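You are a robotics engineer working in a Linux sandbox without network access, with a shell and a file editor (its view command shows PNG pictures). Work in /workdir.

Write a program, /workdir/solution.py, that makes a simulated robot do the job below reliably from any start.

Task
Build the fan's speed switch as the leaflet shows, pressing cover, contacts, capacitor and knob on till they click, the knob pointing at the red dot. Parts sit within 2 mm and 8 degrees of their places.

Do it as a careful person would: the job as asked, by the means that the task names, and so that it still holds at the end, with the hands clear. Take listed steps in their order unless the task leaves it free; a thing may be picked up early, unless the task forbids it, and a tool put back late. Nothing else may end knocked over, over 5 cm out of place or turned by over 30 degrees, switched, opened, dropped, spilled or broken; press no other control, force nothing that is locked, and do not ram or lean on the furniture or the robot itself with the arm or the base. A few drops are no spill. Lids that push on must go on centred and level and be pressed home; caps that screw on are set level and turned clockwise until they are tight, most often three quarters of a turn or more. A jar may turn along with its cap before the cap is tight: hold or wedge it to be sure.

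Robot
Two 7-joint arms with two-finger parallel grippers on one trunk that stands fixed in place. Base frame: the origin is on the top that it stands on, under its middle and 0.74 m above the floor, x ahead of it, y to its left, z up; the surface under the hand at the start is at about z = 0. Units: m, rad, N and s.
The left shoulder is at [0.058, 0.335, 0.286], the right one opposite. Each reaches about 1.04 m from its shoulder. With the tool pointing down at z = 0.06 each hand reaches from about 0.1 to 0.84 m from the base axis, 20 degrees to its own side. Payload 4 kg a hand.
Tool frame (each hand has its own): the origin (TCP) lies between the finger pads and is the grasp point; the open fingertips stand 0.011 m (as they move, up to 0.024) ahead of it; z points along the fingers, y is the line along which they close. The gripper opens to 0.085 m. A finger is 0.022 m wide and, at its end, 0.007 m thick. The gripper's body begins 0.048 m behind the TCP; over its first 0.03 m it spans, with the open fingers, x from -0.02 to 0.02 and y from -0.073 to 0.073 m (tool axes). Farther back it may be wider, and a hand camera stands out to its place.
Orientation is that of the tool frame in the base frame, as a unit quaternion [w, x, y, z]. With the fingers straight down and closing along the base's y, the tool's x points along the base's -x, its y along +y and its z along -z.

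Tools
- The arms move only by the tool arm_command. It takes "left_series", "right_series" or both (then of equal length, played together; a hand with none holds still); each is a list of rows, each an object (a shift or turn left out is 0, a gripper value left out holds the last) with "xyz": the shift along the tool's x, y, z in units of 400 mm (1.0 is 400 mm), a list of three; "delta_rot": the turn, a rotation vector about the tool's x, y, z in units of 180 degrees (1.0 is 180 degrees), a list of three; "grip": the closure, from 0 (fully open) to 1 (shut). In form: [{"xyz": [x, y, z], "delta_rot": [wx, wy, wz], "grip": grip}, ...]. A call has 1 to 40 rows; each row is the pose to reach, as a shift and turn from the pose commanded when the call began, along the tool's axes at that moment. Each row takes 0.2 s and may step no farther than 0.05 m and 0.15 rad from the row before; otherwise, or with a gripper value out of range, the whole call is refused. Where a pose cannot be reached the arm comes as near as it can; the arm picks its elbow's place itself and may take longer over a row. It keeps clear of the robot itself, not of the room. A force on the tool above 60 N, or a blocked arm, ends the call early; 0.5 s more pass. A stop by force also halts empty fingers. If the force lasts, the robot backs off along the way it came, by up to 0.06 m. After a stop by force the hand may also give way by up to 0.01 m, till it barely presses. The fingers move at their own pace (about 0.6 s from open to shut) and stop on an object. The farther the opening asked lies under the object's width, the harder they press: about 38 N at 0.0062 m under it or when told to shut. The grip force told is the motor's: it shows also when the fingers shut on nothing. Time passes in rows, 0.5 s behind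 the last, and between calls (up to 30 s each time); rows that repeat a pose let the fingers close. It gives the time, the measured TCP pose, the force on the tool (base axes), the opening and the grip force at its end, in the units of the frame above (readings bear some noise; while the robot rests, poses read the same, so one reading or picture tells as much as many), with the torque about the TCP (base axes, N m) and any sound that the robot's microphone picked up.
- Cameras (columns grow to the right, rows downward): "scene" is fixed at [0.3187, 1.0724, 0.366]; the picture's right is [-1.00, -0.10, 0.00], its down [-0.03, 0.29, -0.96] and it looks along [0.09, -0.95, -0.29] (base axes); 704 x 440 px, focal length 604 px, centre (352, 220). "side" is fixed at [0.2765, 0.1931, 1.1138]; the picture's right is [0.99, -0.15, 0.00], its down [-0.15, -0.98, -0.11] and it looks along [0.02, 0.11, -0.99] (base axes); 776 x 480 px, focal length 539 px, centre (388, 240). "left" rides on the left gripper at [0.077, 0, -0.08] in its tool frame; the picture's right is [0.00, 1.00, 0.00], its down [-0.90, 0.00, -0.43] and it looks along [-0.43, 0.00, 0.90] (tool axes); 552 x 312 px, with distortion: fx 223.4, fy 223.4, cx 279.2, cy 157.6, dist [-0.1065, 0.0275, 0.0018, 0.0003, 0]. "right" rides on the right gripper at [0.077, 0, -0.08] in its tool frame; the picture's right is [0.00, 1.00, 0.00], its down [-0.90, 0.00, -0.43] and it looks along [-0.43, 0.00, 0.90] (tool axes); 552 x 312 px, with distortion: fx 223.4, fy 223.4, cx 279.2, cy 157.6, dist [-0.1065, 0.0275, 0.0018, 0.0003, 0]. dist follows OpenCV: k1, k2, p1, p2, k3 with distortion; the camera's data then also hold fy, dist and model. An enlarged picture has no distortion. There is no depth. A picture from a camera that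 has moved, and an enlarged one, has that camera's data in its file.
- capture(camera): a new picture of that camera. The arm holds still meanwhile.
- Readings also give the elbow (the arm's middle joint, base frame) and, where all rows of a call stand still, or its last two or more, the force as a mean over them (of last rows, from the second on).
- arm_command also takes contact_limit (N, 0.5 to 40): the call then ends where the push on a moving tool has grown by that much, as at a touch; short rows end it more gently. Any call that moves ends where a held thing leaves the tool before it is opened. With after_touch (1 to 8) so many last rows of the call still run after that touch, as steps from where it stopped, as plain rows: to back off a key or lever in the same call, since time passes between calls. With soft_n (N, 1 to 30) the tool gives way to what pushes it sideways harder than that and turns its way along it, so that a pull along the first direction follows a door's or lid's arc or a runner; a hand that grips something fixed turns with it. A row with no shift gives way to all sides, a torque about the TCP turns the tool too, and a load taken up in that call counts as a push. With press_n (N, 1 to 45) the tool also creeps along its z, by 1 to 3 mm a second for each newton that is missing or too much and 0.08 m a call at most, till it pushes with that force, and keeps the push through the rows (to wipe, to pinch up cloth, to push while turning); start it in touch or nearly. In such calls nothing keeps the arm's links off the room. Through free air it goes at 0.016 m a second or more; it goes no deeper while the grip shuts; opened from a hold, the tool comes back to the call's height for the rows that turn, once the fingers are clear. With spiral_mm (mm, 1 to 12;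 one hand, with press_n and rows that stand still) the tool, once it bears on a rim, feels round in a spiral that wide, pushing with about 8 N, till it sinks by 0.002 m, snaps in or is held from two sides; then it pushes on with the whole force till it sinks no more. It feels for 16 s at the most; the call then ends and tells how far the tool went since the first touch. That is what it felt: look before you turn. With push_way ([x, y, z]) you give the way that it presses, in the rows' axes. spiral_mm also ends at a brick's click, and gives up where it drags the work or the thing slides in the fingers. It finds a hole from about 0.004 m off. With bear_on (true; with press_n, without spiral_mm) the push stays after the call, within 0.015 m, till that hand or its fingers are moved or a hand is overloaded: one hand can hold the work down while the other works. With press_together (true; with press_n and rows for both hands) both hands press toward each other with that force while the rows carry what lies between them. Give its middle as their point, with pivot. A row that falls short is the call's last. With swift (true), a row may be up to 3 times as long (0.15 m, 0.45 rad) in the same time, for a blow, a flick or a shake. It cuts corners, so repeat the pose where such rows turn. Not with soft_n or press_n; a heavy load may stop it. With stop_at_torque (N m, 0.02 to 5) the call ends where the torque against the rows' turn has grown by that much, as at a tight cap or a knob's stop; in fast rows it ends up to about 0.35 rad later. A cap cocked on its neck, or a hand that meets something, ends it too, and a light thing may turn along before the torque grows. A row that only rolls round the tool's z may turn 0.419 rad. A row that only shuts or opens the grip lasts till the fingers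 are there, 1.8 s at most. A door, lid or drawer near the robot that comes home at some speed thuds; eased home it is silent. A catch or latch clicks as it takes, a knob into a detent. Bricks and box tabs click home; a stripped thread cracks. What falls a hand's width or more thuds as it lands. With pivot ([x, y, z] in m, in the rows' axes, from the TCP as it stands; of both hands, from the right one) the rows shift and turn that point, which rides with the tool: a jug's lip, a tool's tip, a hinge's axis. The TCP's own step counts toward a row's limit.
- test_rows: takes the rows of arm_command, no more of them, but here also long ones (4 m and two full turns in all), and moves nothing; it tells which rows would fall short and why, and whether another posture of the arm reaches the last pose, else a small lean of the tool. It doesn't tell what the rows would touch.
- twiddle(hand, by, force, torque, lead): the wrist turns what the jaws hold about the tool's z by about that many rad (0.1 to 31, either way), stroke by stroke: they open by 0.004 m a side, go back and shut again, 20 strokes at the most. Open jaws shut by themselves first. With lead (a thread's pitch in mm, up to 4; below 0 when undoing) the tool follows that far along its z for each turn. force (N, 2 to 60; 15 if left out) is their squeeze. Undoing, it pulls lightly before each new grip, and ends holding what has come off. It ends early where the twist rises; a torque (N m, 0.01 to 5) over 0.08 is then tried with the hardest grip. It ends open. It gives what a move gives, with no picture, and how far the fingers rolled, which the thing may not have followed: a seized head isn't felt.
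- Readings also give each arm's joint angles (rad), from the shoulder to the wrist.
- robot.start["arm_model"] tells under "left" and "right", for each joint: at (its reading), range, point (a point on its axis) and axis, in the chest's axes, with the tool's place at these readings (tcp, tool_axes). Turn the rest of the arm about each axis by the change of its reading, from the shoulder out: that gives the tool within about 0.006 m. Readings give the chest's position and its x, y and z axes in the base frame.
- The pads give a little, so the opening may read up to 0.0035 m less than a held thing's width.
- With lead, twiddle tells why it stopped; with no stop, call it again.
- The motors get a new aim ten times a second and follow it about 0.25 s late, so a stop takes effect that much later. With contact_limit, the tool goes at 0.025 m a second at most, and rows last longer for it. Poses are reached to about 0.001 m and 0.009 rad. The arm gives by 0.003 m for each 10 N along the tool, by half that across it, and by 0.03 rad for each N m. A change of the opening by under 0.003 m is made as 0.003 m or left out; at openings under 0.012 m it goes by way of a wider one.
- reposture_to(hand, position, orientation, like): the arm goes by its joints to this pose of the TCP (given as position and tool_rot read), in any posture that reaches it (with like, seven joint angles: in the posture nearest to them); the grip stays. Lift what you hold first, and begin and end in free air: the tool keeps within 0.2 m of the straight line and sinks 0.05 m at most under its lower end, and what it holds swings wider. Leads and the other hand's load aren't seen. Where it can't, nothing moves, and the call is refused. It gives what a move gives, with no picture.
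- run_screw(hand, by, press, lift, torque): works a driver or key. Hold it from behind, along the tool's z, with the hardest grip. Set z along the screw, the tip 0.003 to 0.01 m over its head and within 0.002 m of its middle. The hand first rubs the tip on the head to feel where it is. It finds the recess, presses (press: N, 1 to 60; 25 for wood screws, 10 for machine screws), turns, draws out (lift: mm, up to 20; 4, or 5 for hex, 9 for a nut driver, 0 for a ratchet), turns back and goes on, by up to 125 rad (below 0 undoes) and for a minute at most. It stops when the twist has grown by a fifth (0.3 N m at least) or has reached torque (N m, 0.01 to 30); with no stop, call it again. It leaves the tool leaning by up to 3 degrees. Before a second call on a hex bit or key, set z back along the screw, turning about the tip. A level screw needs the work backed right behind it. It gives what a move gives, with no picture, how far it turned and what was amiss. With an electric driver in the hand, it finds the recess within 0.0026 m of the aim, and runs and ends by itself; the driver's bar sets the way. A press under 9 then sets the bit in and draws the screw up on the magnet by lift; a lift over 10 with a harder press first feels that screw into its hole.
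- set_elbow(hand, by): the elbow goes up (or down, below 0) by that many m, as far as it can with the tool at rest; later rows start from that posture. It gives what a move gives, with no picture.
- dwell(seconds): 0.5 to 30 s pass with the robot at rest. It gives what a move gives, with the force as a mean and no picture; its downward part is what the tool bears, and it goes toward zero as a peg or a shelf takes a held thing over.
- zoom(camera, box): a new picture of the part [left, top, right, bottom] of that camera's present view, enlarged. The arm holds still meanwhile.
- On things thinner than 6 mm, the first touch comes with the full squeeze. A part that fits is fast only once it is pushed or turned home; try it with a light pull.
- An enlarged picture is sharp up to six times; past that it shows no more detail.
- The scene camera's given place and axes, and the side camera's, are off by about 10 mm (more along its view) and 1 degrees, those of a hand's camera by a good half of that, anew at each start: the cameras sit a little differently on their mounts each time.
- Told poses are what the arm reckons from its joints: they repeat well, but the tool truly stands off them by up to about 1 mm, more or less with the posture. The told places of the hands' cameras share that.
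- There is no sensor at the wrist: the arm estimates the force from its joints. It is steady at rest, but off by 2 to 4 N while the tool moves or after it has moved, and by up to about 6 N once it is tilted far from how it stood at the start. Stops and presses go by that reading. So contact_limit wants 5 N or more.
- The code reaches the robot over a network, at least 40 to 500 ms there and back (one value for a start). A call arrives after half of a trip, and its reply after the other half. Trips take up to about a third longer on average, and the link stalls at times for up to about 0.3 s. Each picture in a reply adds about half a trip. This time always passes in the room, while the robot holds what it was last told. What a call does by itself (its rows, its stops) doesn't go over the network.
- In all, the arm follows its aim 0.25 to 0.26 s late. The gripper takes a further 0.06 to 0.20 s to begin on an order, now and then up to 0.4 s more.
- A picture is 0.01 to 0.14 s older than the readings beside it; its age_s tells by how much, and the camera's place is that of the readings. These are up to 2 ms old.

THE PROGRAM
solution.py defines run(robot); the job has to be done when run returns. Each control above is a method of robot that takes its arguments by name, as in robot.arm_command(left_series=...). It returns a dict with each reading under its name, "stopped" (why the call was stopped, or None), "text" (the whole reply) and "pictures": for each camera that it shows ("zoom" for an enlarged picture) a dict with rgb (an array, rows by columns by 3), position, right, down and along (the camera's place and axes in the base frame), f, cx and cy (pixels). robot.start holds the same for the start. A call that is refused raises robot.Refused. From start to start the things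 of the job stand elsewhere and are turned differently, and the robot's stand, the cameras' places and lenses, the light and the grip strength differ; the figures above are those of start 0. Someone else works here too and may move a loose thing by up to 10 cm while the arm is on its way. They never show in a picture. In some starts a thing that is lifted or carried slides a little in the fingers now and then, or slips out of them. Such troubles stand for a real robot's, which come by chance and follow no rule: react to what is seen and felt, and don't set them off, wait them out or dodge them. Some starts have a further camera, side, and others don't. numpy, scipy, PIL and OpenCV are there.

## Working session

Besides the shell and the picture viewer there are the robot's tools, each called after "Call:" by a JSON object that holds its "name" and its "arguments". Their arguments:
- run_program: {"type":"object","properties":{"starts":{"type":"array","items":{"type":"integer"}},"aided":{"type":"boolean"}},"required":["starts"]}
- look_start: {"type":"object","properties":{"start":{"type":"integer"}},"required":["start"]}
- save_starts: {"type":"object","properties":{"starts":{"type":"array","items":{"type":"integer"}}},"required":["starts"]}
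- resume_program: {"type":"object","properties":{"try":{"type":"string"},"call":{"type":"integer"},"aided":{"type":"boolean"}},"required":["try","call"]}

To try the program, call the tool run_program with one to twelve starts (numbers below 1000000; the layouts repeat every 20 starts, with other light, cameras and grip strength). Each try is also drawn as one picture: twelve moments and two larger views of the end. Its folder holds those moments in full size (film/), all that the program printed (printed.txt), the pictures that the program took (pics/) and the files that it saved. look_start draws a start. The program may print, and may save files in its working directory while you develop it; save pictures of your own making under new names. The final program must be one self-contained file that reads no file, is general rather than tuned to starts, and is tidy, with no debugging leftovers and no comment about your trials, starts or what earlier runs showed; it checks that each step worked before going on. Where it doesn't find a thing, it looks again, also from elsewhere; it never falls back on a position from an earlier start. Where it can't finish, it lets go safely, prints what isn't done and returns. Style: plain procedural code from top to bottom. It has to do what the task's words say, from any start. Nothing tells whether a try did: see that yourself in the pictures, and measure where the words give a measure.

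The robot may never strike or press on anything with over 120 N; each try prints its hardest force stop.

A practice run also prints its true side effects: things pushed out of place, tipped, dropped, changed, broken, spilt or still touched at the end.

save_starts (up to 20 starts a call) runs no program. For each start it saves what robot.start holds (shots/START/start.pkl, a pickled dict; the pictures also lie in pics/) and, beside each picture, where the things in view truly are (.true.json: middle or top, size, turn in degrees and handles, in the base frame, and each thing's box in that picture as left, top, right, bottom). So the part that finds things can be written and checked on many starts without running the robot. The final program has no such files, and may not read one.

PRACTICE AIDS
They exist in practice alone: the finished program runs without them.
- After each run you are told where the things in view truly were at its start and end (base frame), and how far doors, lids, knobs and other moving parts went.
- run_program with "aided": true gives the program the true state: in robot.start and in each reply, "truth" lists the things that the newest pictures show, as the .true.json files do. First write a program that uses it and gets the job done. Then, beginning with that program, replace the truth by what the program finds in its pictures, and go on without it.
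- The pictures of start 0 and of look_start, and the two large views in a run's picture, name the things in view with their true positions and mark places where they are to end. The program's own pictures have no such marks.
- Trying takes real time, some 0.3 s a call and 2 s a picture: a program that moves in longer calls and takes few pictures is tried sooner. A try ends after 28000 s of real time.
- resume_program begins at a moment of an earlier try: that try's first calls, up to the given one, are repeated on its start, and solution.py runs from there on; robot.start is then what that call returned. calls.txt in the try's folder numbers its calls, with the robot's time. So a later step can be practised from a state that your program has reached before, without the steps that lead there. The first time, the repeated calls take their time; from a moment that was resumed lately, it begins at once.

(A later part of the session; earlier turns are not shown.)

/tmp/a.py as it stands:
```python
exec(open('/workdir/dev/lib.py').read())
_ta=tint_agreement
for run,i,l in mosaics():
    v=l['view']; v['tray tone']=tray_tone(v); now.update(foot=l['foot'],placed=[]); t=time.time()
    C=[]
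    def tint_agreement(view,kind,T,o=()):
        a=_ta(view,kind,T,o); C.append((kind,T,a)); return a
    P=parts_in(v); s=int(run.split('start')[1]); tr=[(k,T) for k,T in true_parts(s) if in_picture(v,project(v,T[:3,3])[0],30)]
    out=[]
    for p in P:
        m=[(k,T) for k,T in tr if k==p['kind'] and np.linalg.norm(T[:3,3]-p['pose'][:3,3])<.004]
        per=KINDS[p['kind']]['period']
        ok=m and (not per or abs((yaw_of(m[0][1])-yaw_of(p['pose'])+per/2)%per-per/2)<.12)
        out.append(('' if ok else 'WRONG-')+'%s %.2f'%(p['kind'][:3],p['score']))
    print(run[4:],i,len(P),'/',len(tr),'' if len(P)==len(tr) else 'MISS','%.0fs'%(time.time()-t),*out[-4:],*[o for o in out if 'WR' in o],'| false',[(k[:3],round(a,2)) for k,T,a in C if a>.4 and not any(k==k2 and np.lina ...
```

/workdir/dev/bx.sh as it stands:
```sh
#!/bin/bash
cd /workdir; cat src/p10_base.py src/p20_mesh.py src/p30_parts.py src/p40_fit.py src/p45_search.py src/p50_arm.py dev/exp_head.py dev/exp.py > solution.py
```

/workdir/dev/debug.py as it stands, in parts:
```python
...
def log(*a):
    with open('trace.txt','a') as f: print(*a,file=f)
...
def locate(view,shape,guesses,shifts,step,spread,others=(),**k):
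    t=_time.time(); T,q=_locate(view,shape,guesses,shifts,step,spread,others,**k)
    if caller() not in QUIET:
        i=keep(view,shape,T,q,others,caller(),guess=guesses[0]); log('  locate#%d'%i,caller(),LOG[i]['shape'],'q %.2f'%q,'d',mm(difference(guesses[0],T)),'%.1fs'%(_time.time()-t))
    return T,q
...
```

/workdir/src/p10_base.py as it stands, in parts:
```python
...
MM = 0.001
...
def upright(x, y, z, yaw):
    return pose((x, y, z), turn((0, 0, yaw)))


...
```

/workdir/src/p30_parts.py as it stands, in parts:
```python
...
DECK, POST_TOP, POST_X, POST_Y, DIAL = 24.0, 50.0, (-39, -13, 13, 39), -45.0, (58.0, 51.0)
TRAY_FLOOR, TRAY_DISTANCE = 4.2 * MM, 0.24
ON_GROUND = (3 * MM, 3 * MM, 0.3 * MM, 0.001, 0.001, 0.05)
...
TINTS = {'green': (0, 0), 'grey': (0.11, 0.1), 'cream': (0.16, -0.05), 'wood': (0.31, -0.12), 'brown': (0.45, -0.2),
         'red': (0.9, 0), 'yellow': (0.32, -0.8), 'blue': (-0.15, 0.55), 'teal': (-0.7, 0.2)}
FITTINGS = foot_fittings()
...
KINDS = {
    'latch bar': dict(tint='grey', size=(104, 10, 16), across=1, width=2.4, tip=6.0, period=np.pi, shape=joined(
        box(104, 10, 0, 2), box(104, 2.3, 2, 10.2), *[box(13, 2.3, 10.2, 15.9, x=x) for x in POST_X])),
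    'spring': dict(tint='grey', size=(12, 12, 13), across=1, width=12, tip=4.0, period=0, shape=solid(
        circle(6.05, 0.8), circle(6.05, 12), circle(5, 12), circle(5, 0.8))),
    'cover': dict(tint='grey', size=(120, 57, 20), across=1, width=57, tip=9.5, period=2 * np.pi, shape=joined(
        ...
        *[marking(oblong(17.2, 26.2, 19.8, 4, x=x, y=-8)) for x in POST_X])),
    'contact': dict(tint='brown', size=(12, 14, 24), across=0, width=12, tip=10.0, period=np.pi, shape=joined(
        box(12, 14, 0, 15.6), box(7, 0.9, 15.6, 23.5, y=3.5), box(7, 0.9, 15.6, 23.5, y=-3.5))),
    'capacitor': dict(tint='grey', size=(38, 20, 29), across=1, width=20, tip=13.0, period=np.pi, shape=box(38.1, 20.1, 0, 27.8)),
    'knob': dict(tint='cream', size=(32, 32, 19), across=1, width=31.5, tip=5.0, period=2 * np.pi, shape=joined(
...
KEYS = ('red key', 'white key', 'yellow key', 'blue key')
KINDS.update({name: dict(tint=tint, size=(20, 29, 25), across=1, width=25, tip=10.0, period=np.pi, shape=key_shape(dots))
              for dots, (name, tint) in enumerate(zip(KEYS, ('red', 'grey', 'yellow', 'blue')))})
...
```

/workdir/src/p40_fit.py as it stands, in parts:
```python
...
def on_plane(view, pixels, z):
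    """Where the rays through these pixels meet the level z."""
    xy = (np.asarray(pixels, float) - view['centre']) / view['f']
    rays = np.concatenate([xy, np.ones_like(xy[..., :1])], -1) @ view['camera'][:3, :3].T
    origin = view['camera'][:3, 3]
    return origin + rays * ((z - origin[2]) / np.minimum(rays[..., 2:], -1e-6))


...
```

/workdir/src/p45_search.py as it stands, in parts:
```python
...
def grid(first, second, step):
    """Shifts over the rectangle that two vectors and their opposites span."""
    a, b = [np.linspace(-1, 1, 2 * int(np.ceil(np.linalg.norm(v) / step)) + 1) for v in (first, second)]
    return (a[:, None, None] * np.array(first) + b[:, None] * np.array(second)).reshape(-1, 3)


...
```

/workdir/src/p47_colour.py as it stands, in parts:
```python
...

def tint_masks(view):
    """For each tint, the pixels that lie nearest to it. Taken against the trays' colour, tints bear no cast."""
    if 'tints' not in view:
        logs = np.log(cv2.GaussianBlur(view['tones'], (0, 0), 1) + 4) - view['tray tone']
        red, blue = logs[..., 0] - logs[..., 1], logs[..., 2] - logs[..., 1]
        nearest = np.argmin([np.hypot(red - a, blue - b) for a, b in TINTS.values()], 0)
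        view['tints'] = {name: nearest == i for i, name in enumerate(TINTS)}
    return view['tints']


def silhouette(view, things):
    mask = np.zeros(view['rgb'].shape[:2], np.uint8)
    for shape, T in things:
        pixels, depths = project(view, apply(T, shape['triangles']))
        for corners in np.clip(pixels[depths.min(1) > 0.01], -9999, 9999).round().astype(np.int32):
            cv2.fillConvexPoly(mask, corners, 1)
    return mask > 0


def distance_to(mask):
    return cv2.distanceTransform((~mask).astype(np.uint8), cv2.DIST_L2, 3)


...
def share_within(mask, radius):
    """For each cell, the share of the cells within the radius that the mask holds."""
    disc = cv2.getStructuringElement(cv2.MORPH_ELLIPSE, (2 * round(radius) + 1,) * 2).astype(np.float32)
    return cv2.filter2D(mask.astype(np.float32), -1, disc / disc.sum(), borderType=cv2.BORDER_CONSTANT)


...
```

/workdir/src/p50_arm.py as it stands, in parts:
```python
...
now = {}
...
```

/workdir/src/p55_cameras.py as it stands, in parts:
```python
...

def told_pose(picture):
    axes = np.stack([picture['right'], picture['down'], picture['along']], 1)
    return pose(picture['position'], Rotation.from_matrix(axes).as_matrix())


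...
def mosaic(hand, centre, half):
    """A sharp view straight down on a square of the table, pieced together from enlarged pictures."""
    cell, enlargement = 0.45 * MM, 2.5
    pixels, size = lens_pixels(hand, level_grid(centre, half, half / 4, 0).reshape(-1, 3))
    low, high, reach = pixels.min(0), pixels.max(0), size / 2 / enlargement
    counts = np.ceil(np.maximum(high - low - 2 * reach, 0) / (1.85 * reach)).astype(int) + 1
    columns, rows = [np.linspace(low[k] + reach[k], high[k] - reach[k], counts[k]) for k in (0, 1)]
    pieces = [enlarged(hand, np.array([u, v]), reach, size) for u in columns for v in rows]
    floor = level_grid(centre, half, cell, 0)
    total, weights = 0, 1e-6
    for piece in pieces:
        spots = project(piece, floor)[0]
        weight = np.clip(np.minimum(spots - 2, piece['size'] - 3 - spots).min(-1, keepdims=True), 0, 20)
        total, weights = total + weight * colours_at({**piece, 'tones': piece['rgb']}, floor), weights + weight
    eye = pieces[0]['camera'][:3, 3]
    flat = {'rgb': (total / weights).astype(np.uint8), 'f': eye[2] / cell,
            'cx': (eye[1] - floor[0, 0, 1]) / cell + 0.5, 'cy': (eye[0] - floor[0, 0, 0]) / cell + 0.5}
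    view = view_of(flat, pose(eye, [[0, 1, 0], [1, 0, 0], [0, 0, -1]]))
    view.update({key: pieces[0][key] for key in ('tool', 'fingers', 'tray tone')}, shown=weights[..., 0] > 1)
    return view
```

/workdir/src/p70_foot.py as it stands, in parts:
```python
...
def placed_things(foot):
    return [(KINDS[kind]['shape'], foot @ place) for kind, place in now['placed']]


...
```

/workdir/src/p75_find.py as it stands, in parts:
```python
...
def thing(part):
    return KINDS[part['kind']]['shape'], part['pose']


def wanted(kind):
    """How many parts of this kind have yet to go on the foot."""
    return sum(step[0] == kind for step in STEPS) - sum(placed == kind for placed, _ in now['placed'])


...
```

View /workdir/dev/m.png

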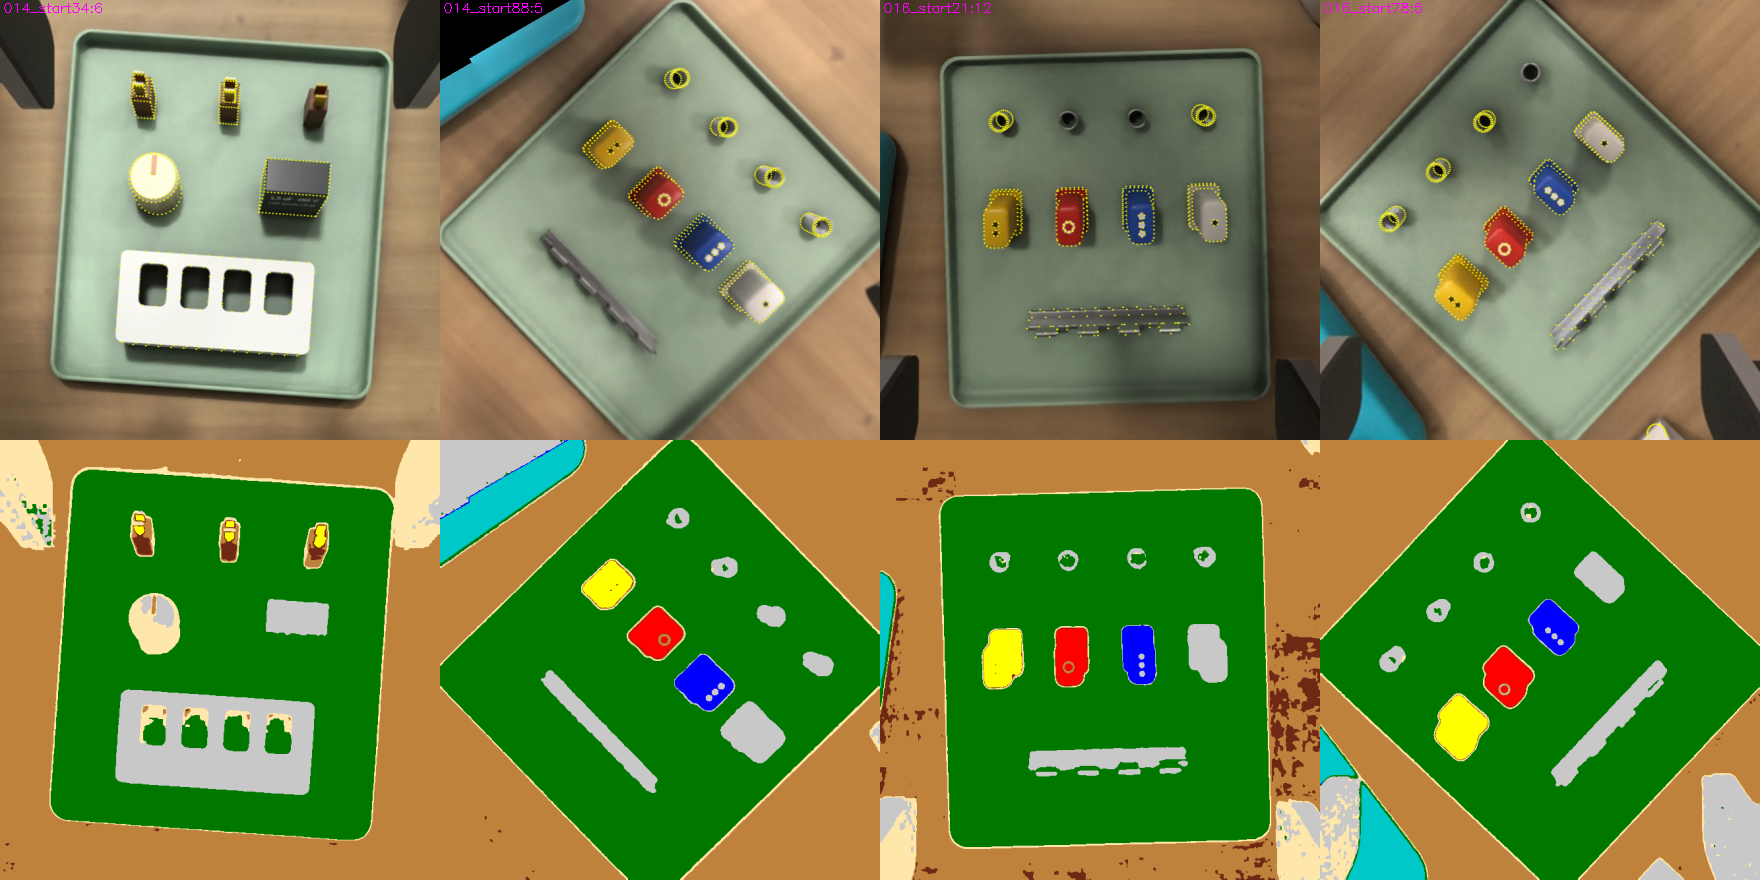

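```bash
cd /workdir; python - <<'E'
p='src/p47_colour.py'; s=open(p).read()
a=s.index('def tint_masks('); b=s.index('def silhouette(')
s=s[:a]+'''def tint_masks(view):
    """For each tint, the pixels of a mosaic that have it. Taken against the trays' colour, tints bear no cast."""
    tones = cv2.GaussianBlur(view['tones'], (0, 0), 1)
    logs = np.log(tones + 4) - view['tray tone']
    red, blue = logs[..., 0] - logs[..., 1], logs[..., 2] - logs[..., 1]
    nearest = np.argmin([np.hypot(red - a, blue - b) for a, b in TINTS.values()], 0)
    masks = {name: nearest == i for i, name in enumerate(TINTS)}
    masks['brown'] |= masks['wood'] & (share_within(masks['wood'], 30) < 0.3)
    masks['dark'] = tones[..., 1] < 0.42 * cv2.medianBlur(view['rgb'][..., 1].copy(), 121)
    masks['glare'] = tones.max(2) > 245
    return masks


'''+s[b:]
open(p,'w').write(s)
p='src/p30_parts.py'; s=open(p).read()
for k,t in (("'latch bar'",'grey dark'),("'spring'",'grey dark'),("'cover'",'grey'),("'contact'",'brown yellow'),("'capacitor'",'grey dark'),("'knob'",'cream glare')):
    import re
    s=re.sub("    %s: dict\(tint='\w+', "%k,"    %s: dict(tints='%s', "%(k,t),s)
s=s.replace("dict(tint=tint","dict(tints=tint")
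open(p,'w').write(s)
p='src/p75_find.py'; s=open(p).read()
a=s.index('def tint_agreement(')
s=s[:a]+'''def tint_agreement(view, mask, part, blind):
    """How well the mask of its tints fills a part's outline and ends there (0 to 1)."""
    away = distance_to(silhouette(view, [thing(part)])) * MOSAIC_CELL
    inside, outside = away == 0, (away > 2 * MM) & (away < 5 * MM) & ~blind
    if not outside.any() or blind[inside].mean() > 0.15:
        return 0.0
    return min(1.0, mask[inside].mean() / 0.55) * (1 - mask[outside].mean())


def ground_level(tints, patch):
    """The height of what a patch of a mosaic lies on, by the tint round it."""
    away = distance_to(patch) * MOSAIC_CELL
    ring = (away > 1 * MM) & (away < 8 * MM)
    levels = {'green': TRAY_FLOOR, 'wood': 0.0, 'teal': DECK * MM}
    return levels[max(levels, key=lambda tint: tints[tint][ring].sum())]


def patches(mask):
    """The patches of a mask that are wider than mere fringes."""
    for operation, size in ((cv2.MORPH_CLOSE, 5), (cv2.MORPH_OPEN, 7)):
        mask = cv2.morphologyEx(mask.astype(np.uint8), operation, cv2.getStructuringElement(cv2.MORPH_ELLIPSE, (size, size)))
    count, labels, stats, _ = cv2.connectedComponentsWithStats(mask)
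    return [labels == i for i in range(1, count) if stats[i, cv2.CC_STAT_AREA] > 100]


def fit_patch(view, kind, patch, level):
    """The best pose of a part of this kind on a patch, and its quality."""
    shape, size, period = [KINDS[kind][key] for key in ('shape', 'size', 'period')]
    spots = on_plane(view, np.argwhere(patch)[:, ::-1], level + size[2] / 2 * MM)[:, :2]
    middle = (spots.min(0) + spots.max(0)) / 2
    share = patch.sum() / max(1, silhouette(view, [(shape, upright(*middle, level, 0))]).sum())
    if not 0.2 < share < 4:
        return None, 0.0
    span = np.maximum(np.ptp(spots, axis=0) - min(size[:2]) * MM, 0) / 2 + 6 * MM
    if max(size) > 100:
        span = np.minimum(span, 20 * MM)
    yaws = np.linspace(0, period, int(period * max(size[:2]) / 3) + 1, endpoint=False)
    return locate(view, shape, [upright(*middle, level, yaw) for yaw in yaws],
                  grid((span[0], 0, 0), (0, span[1], 0), 1.2 * MM), 1.2 * MM, ON_GROUND, [view['fingers']])


def parts_in(view):
    """The loose parts that a mosaic shows, the surest first."""
    built = [(FITTINGS, now['foot']), *placed_things(now['foot'])]
    blind = (distance_to(silhouette(view, [view['fingers'], *built])) < 5) | ~view['shown']
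    tints, candidates, parts = tint_masks(view), [], []
    for kind in filter(wanted, KINDS):
        mask = np.any([tints[tint] for tint in KINDS[kind]['tints'].split()], 0) & ~blind
        for patch in patches(mask):
            T, quality = fit_patch(view, kind, patch, ground_level(tints, patch))
            if quality > 0.35:
                part = {'kind': kind, 'pose': T}
                candidates.append({**part, 'score': quality * tint_agreement(view, mask, part, blind)})
    for part in sorted(candidates, key=lambda part: -part['score']):
        outline, taken = silhouette(view, [thing(part)]), silhouette(view, map(thing, parts))
        if (part['score'] > 0.36 and (outline & taken).sum() < 0.4 * outline.sum()
                and sum(known['kind'] == part['kind'] for known in parts) < wanted(part['kind'])):
            parts.append(part)
    return parts
'''
open(p,'w').write(s)
p='src/p55_cameras.py'; s=open(p).read()
s=s.replace("cell, enlargement = 0.45 * MM, 2.5","cell, enlargement = MOSAIC_CELL, 2.5").replace("def told_pose(","MOSAIC_CELL = 0.45 * MM\n\n\ndef told_pose(",1)
open(p,'w').write(s)
E
sed -i "s/def tint_agreement(view,kind,T,o=()):/def tint_agreement(view,m,p,b):/; s/a=_ta(view,kind,T,o); C.append((kind,T,a))/a=_ta(view,m,p,b); C.append((p['kind'],p['pose'],a*refine(view,*thing(p),p['pose'],ON_GROUND,reaches=(1.5,))[1]))/; s/if a>.4 and/if a>.3 and/" /tmp/a.py; cp /tmp/a.py dev/t_find.py; python dev/t_find.py 2>&1 | sed 's/np.float64//g'
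```

```text
start34 5 9 / 9  2s yel 0.79 whi 0.78 spr 0.75 lat 0.63 | false [('spr', (0.51))]
start34 6 7 / 6 MISS 3s kno 0.68 con 0.65 cap 0.57 WRONG-lat 0.41 WRONG-lat 0.41 | false [('lat', (0.41)), ('spr', (0.39)), ('spr', (0.48)), ('spr', (0.41)), ('whi', (0.38))]
start34 12 9 / 9  2s spr 0.67 spr 0.67 lat 0.65 spr 0.61 | false []
start34 13 6 / 6  2s con 0.75 con 0.73 cap 0.72 kno 0.57 | false [('spr', (0.47)), ('spr', (0.4)), ('spr', (0.47))]
start42 5 10 / 9 MISS 5s spr 0.73 spr 0.70 lat 0.69 WRONG-cap 0.43 WRONG-cap 0.43 | false [('cap', (0.43))]
start42 6 6 / 6  4s con 0.82 con 0.79 kno 0.79 cap 0.78 | false [('spr', (0.42)), ('spr', (0.4)), ('whi', (0.45))]
start49 5 9 / 9  5s spr 0.57 lat 0.57 spr 0.56 spr 0.54 | false [('spr', (0.46)), ('spr', (0.45))]
start49 6 6 / 6  2s con 0.70 con 0.69 cap 0.59 kno 0.56 | false [('spr', (0.32)), ('spr', (0.36))]
start59 5 9 / 9  2s whi 0.74 spr 0.70 lat 0.67 spr 0.66 | false []
start59 6 6 / 6  3s con 0.80 con 0.78 kno 0.67 cap 0.56 | false [('lat', (0.34)), ('spr', (0.4)), ('spr', (0.4)), ('spr', (0.41)), ('whi', (0.39))]
start59 12 9 / 9  3s whi 0.67 spr 0.64 spr 0.54 spr 0.49 | false []
start59 13 6 / 6  3s con 0.74 con 0.72 kno 0.63 cap 0.61 | false [('spr', (0.42)), ('spr', (0.4)), ('whi', (0.36))]
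start63 5 9 / 9  6s spr 0.68 lat 0.66 spr 0.63 spr 0.58 | false [('cap', (0.34))]
start63 6 6 / 6  4s con 0.77 con 0.73 kno 0.73 cap 0.64 | false [('spr', (0.49)), ('spr', (0.35)), ('whi', (0.33))]
start78 5 9 / 9  3s yel 0.68 whi 0.66 spr 0.66 lat 0.60 | false []
start78 6 6 / 6  4s con 0.73 con 0.70 kno 0.62 cap 0.53 | false [('spr', (0.41)), ('spr', (0.43)), ('spr', (0.36)), ('spr', (0.31))]
start88 5 9 / 9  4s spr 0.62 spr 0.53 spr 0.50 lat 0.43 | false []
start88 6 6 / 6  4s con 0.64 con 0.62 con 0.60 cap 0.55 | false [('spr', (0.38)), ('spr', (0.37))]
start19 5 9 / 9  3s yel 0.74 spr 0.64 spr 0.61 lat 0.57 | false [('cap', (0.38)), ('blu', (0.36))]
start19 6 6 / 6  2s con 0.80 con 0.77 cap 0.75 kno 0.59 | false [('spr', (0.5)), ('spr', (0.35)), ('whi', (0.36))]
start19 12 9 / 9  3s spr 0.73 spr 0.73 spr 0.73 lat 0.71 | false [('spr', (0.43))]
start19 13 7 / 6 MISS 3s con 0.82 kno 0.69 cap 0.66 WRONG-spr 0.41 WRONG-spr 0.41 | false [('lat', (0.32)), ('spr', (0.38)), ('spr', (0.45)), ('spr', (0.42)), ('spr', (0.41))]
start21 5 9 / 9  3s yel 0.69 spr 0.64 spr 0.57 lat 0.52 | false []
start21 6 6 / 6  3s con 0.68 con 0.63 kno 0.56 con 0.48 | false [('spr', (0.35)), ('spr', (0.34)), ('spr', (0.43)), ('cap', (0.35)), ('whi', (0.32))]
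start21 12 9 / 9  2s whi 0.66 lat 0.61 spr 0.59 spr 0.53 | false []
start21 13 6 / 6  3s con 0.74 con 0.69 con 0.68 kno 0.63 | false [('spr', (0.34))]
start342 5 10 / 9 MISS 5s lat 0.65 spr 0.63 spr 0.59 WRONG-cap 0.38 WRONG-cap 0.38 | false [('cap', (0.38))]
start342 6 6 / 6  4s kno 0.75 con 0.74 con 0.71 cap 0.63 | false [('spr', (0.42)), ('spr', (0.37)), ('whi', (0.33))]
start78 5 9 / 9  3s spr 0.69 yel 0.64 spr 0.64 lat 0.55 | false [('spr', (0.35)), ('cap', (0.38))]
start78 6 6 / 6  4s con 0.73 con 0.70 kno 0.63 cap 0.55 | false [('spr', (0.44)), ('spr', (0.43)), ('spr', (0.35)), ('spr', (0.32))]<stdin>:21: SyntaxWarning: invalid escape sequence '\('
```

```bash
cd /workdir; ls; ls src dev runs; wc -l src/*.py; cat src/p10_base.py src/p20_mesh.py src/p30_parts.py
```

```text
dev
pics
runs
shots
solution.py
src
start0
dev:
__pycache__
b.sh
b1.sh
boot.py
bx.sh
cal0.npy
cal1.npy
debug.py
exp.py
exp_head.py
fit_finger.py
fit_foot.py
fit_foot2.py
fit_parts.py
footfit.pkl
geo.py
kin_test.py
lib.py
logm.py
m.png
m2.png
mont.py
ov.py
scenes0.png
scenes1.png
show.py
stage1.py
stage2.py
t_find.py
truths.py
x_lib0.py
xl.py

runs:
002_start0
003_start15
003_start6
004_start0
005_start0
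006_start0
007_start0
008_start0
009_start0
012_start1
013_start1
013_start14
013_start2
014_start21
014_start34
014_start42
014_start49
014_start59
014_start63
014_start78
014_start88
015_start21
016_start19
016_start21
016_start342
016_start78

src:
p10_base.py
p20_mesh.py
p30_parts.py
p40_fit.py
p45_search.py
p47_colour.py
p50_arm.py
p55_cameras.py
p60_room.py
p70_foot.py
p75_find.py
   74 src/p10_base.py
   54 src/p20_mesh.py
   88 src/p30_parts.py
  135 src/p40_fit.py
   60 src/p45_search.py
   84 src/p47_colour.py
  237 src/p50_arm.py
   79 src/p55_cameras.py
   91 src/p60_room.py
  122 src/p70_foot.py
   77 src/p75_find.py
 1101 total
"""Builds the fan's speed switch: latch bar, springs, keys, cover, contacts, capacitor, knob.

Parts are found by fitting the edges of simple 3D shapes to the hand cameras' pictures. Each part is
measured again in the fingers, together with the fan foot, before it is set in its place.
Poses are 4x4 matrices in metres; shapes are drawn in millimetres, with the origin under their middle.
"""
import cv2
import numpy as np
from scipy.optimize import least_squares
from scipy.spatial.transform import Rotation

MM = 0.001
UP = np.array([0.0, 0.0, 1.0])


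# ---------------------------------------------------------------- poses

def wrap(angle):
    return (angle + np.pi) % (2 * np.pi) - np.pi


def unit(v):
    return v / np.maximum(np.linalg.norm(v, axis=-1, keepdims=True), 1e-12)


def pose(position=(0, 0, 0), rotation=np.eye(3)):
    T = np.eye(4)
    T[:3, :3], T[:3, 3] = rotation, position
    return T


def turn(vector):
    return Rotation.from_rotvec(vector).as_matrix()


def turn_of(rotation):
    return Rotation.from_matrix(rotation[:3, :3]).as_rotvec()


def upright(x, y, z, yaw):
    return pose((x, y, z), turn((0, 0, yaw)))


def yaw_of(T):
    return np.arctan2(T[1, 0] - T[0, 1], T[0, 0] + T[1, 1])


def inverse(T):
    return pose(-T[:3, :3].T @ T[:3, 3], T[:3, :3].T)


def apply(T, points):
    return np.asarray(points) @ T[:3, :3].T + T[:3, 3]


def shifted(T, shift):
    return pose(T[:3, 3] + shift, T[:3, :3])


def raised(T, height):
    return shifted(T, height * UP)


def nudged(T, step):
    """T moved by a shift and a turn (six numbers) in its own axes."""
    return T @ pose(step[:3], turn(step[3:]))


def difference(A, B):
    """The six numbers that nudge A onto B."""
    D = inverse(A) @ B
    return np.r_[D[:3, 3], turn_of(D)]


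# ---------------------------------------------------------------- shapes

def oblong(width, depth, z, radius=0.0, x=0.0, y=0.0, slope=0.0):
    """A level (or sloping) rectangle, with round corners if a radius is given."""
    points = []
    for corner, (sx, sy) in enumerate(((1, 1), (-1, 1), (-1, -1), (1, -1))):
        for a in np.pi / 2 * (corner + np.linspace(0, 1, 5 if radius else 1)):
            v = sy * (depth / 2 - radius) + radius * np.sin(a)
            points.append((x + sx * (width / 2 - radius) + radius * np.cos(a), y + v, z + slope * v))
    return np.array(points)


def circle(radius, z, x=0.0, y=0.0, corners=32):
    a = np.arange(corners) * 2 * np.pi / corners
    return np.stack([x + radius * np.cos(a), y + radius * np.sin(a), np.full(corners, z)], 1)


def solid(*rings, sharp=0.6):
    """The closed surface through a stack of rings: its triangles, and its edges with their faces' normals."""
    a = np.array(rings) * MM
    b = np.roll(a, -1, axis=1)
    sides = unit(np.cross(b[1:] - a[:-1], a[1:] - b[:-1]))
    caps = [np.broadcast_to(sign * unit(np.cross(a[i], b[i]).sum(0)), a[:1].shape) for i, sign in ((0, -1), (-1, 1))]
    faces = np.concatenate([caps[0], sides, caps[1]])
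    edges = np.concatenate([np.stack([a, b], 2), np.stack([a[:-1], a[1:]], 2)]).reshape(-1, 2, 3)
    normals = np.concatenate([np.stack([faces[:-1], faces[1:]], 2),
                              np.stack([sides, np.roll(sides, 1, axis=1)], 2)]).reshape(-1, 2, 3)
    hubs = np.broadcast_to(a.mean(1, keepdims=True), a.shape)
    triangles = np.concatenate([np.stack([a[:-1], b[:-1], b[1:]], 2), np.stack([a[:-1], b[1:], a[1:]], 2),
                                np.stack([hubs[:1], b[:1], a[:1]], 2), np.stack([hubs[-1:], a[-1:], b[-1:]], 2)])
    creases = 0.6 * ((normals[:, 0] * normals[:, 1]).sum(1) < np.cos(sharp))
    return {'triangles': triangles.reshape(-1, 3, 3), 'edges': edges, 'normals': normals, 'creases': creases}


def box(width, depth, bottom, top, x=0.0, y=0.0):
    return solid(oblong(width, depth, bottom, x=x, y=y), oblong(width, depth, top, x=x, y=y))


def marking(outline):
    """An outline drawn on a face that looks up."""
    a = np.array(outline) * MM
    return {'triangles': np.zeros((0, 3, 3)), 'edges': np.stack([a, np.roll(a, -1, axis=0)], 1),
            'normals': np.tile(UP, (len(a), 2, 1)), 'creases': np.ones(len(a))}


def joined(*pieces):
    return {key: np.concatenate([piece[key] for piece in pieces]) for key in pieces[0]}




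def moved(shape, T):
    return {**shape, 'triangles': apply(T, shape['triangles']), 'edges': apply(T, shape['edges']),
            'normals': shape['normals'] @ T[:3, :3].T}
def socket(width, depth, x, y, height, wall, lead):
    rims = ((wall, 0), (wall, height), (lead, height), (0, height - 1.25), (0, 0))
    return solid(*[oblong(width + 2 * out, depth + 2 * out, DECK + z, x=x, y=y) for out, z in rims])


def foot_fittings():
    """What stands on the fan foot: posts, latch channel, sockets, the knob's shaft and its dial."""
    posts = [solid(oblong(4, 8, DECK, x=x, y=POST_Y), oblong(4, 8, POST_TOP - 1.4, x=x, y=POST_Y),
                   oblong(1.2, 5.2, POST_TOP, x=x, y=POST_Y)) for x in POST_X]
    contacts = [socket(12.5, 14.5, x, 11, 7, 2.3, 1.3) for x in POST_X[1:]]
    shaft = solid(*[circle(r, z, *DIAL, corners=16) for r, z in ((3, DECK), (3, 35.7), (1.8, 36.9))])
    ticks = [marking(oblong(4.5, 0.9, DECK, x=23) @ turn((0, 0, k * np.pi / 6)).T + (*DIAL, 0)) for k in range(12)]
    return joined(*posts, socket(104.6, 10.6, 0, -21, 4, 2.1, 2.1), *contacts, socket(38.6, 20.6, -56, 49, 8, 2.5, 1.3),
                  shaft, *ticks)


def foot_outline():
    outline = oblong(188, 161, DECK, 21)
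    outline[:, 0] *= 1 + outline[:, 1] / 2100
    return marking(outline)


def key_shape(dots):
    body = solid(oblong(16, 25, 3, 4.4), oblong(15.1, 24.4, 23.1, 4.6), oblong(14.6, 23.9, 24.1, 4.3),
                 oblong(13.1, 22.4, 24.85, 3.6), oblong(11.1, 20.4, 25.1, 2.8), sharp=0.7)
    marks = [circle(1.85, 25.1, y=5.3 * (i - (dots - 1) / 2), corners=16) for i in range(dots)]
    marks = marks or [circle(3.6, 25.1, corners=16), circle(2.55, 25.1, corners=16)]
    return joined(solid(oblong(20, 29, 0, 3), oblong(20, 29, 3, 3)), body, *map(marking, marks))


def finger_reach(opening):
    """How far the fingertips stand ahead of the TCP."""
    return np.sqrt(0.0575 ** 2 - (opening / 2 - 0.0055) ** 2) - 0.033


def finger_shape(opening, grown=0.0):
    tip, gap = finger_reach(opening) / MM, opening / MM / 2
    pieces = []
    for side in (-1, 1):
        pad = ((22, 37.3), (22, 4), (19.6, 1.2), (14, 0))
        pieces.append(solid(*[oblong(w + 2 * grown, 6.6 + 2 * grown, tip - z + grown, y=side * (gap + 3.3))
                              for w, z in pad]))
        back = ((14, 22, 70), (14, 12, 32), (12, 7.2, 26), (12, 7.1, 8.4), (12, 4.9, 4.8))
        pieces.append(solid(*[oblong(w + 2 * grown, t + 2 * grown, tip - z + grown, y=side * (gap + 6.6 + t / 2))
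                              for w, t, z in back]))
    return joined(*pieces)


DECK, POST_TOP, POST_X, POST_Y, DIAL = 24.0, 50.0, (-39, -13, 13, 39), -45.0, (58.0, 51.0)
TRAY_FLOOR, TRAY_DISTANCE = 4.2 * MM, 0.24
ON_GROUND = (3 * MM, 3 * MM, 0.3 * MM, 0.001, 0.001, 0.05)
COLOURS = {'teal': (189, 14, 0.45, 1), 'green': (108, 52, 0.09, 0.4)}
TINTS = {'green': (0, 0), 'grey': (0.11, 0.1), 'cream': (0.16, -0.05), 'wood': (0.31, -0.12), 'brown': (0.45, -0.2),
         'red': (0.9, 0), 'yellow': (0.32, -0.8), 'blue': (-0.15, 0.55), 'teal': (-0.7, 0.2)}
FITTINGS = foot_fittings()
FOOT = joined(FITTINGS, foot_outline())

# size: of the part; across: the axis along which it is gripped, and width: its width there;
# tip: height of the fingertips over its underside; period: the turn after which it looks the same.
KINDS = {
    'latch bar': dict(tints='grey dark', size=(104, 10, 16), across=1, width=2.4, tip=6.0, period=np.pi, shape=joined(
        box(104, 10, 0, 2), box(104, 2.3, 2, 10.2), *[box(13, 2.3, 10.2, 15.9, x=x) for x in POST_X])),
    'spring': dict(tints='grey dark', size=(12, 12, 13), across=1, width=12, tip=4.0, period=0, shape=solid(
        circle(6.05, 0.8), circle(6.05, 12), circle(5, 12), circle(5, 0.8))),
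    'cover': dict(tints='grey', size=(120, 57, 20), across=1, width=57, tip=9.5, period=2 * np.pi, shape=joined(
        solid(oblong(120, 57, 0, 4), oblong(120, 57, 19.8, 4)),
        *[marking(oblong(17.2, 26.2, 19.8, 4, x=x, y=-8)) for x in POST_X])),
    'contact': dict(tints='brown yellow', size=(12, 14, 24), across=0, width=12, tip=10.0, period=np.pi, shape=joined(
        box(12, 14, 0, 15.6), box(7, 0.9, 15.6, 23.5, y=3.5), box(7, 0.9, 15.6, 23.5, y=-3.5))),
    'capacitor': dict(tints='grey dark', size=(38, 20, 29), across=1, width=20, tip=13.0, period=np.pi, shape=box(38.1, 20.1, 0, 27.8)),
    'knob': dict(tints='cream glare', size=(32, 32, 19), across=1, width=31.5, tip=5.0, period=2 * np.pi, shape=joined(
        solid(circle(15.7, 0), circle(15.6, 17.2), circle(14.05, 18.7), sharp=0.5),
        marking(oblong(2.7, 12, 18.7, y=-7)))),
}
KEYS = ('red key', 'white key', 'yellow key', 'blue key')
KINDS.update({name: dict(tints=tint, size=(20, 29, 25), across=1, width=25, tip=10.0, period=np.pi, shape=key_shape(dots))
              for dots, (name, tint) in enumerate(zip(KEYS, ('red', 'grey', 'yellow', 'blue')))})

# The leaflet's steps: the part, its place on the foot, the height at which it first meets its guide,
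# and whether it has to click.
STEPS = ([('latch bar', (0, -21, DECK), DECK + 4, False)]
         + [('spring', (x, POST_Y, DECK), POST_TOP, False) for x in POST_X]
         + [(name, (x, POST_Y, DECK + 13), POST_TOP, False) for name, x in zip(KEYS, POST_X)]
         + [('cover', (0, -37, DECK), DECK + 38, True)]
         + [('contact', (x, 11, DECK), DECK + 7, True) for x in POST_X[1:]]
         + [('capacitor', (-56, 49, DECK), DECK + 8, True), ('knob', (*DIAL, DECK), 37.0, True)])
```

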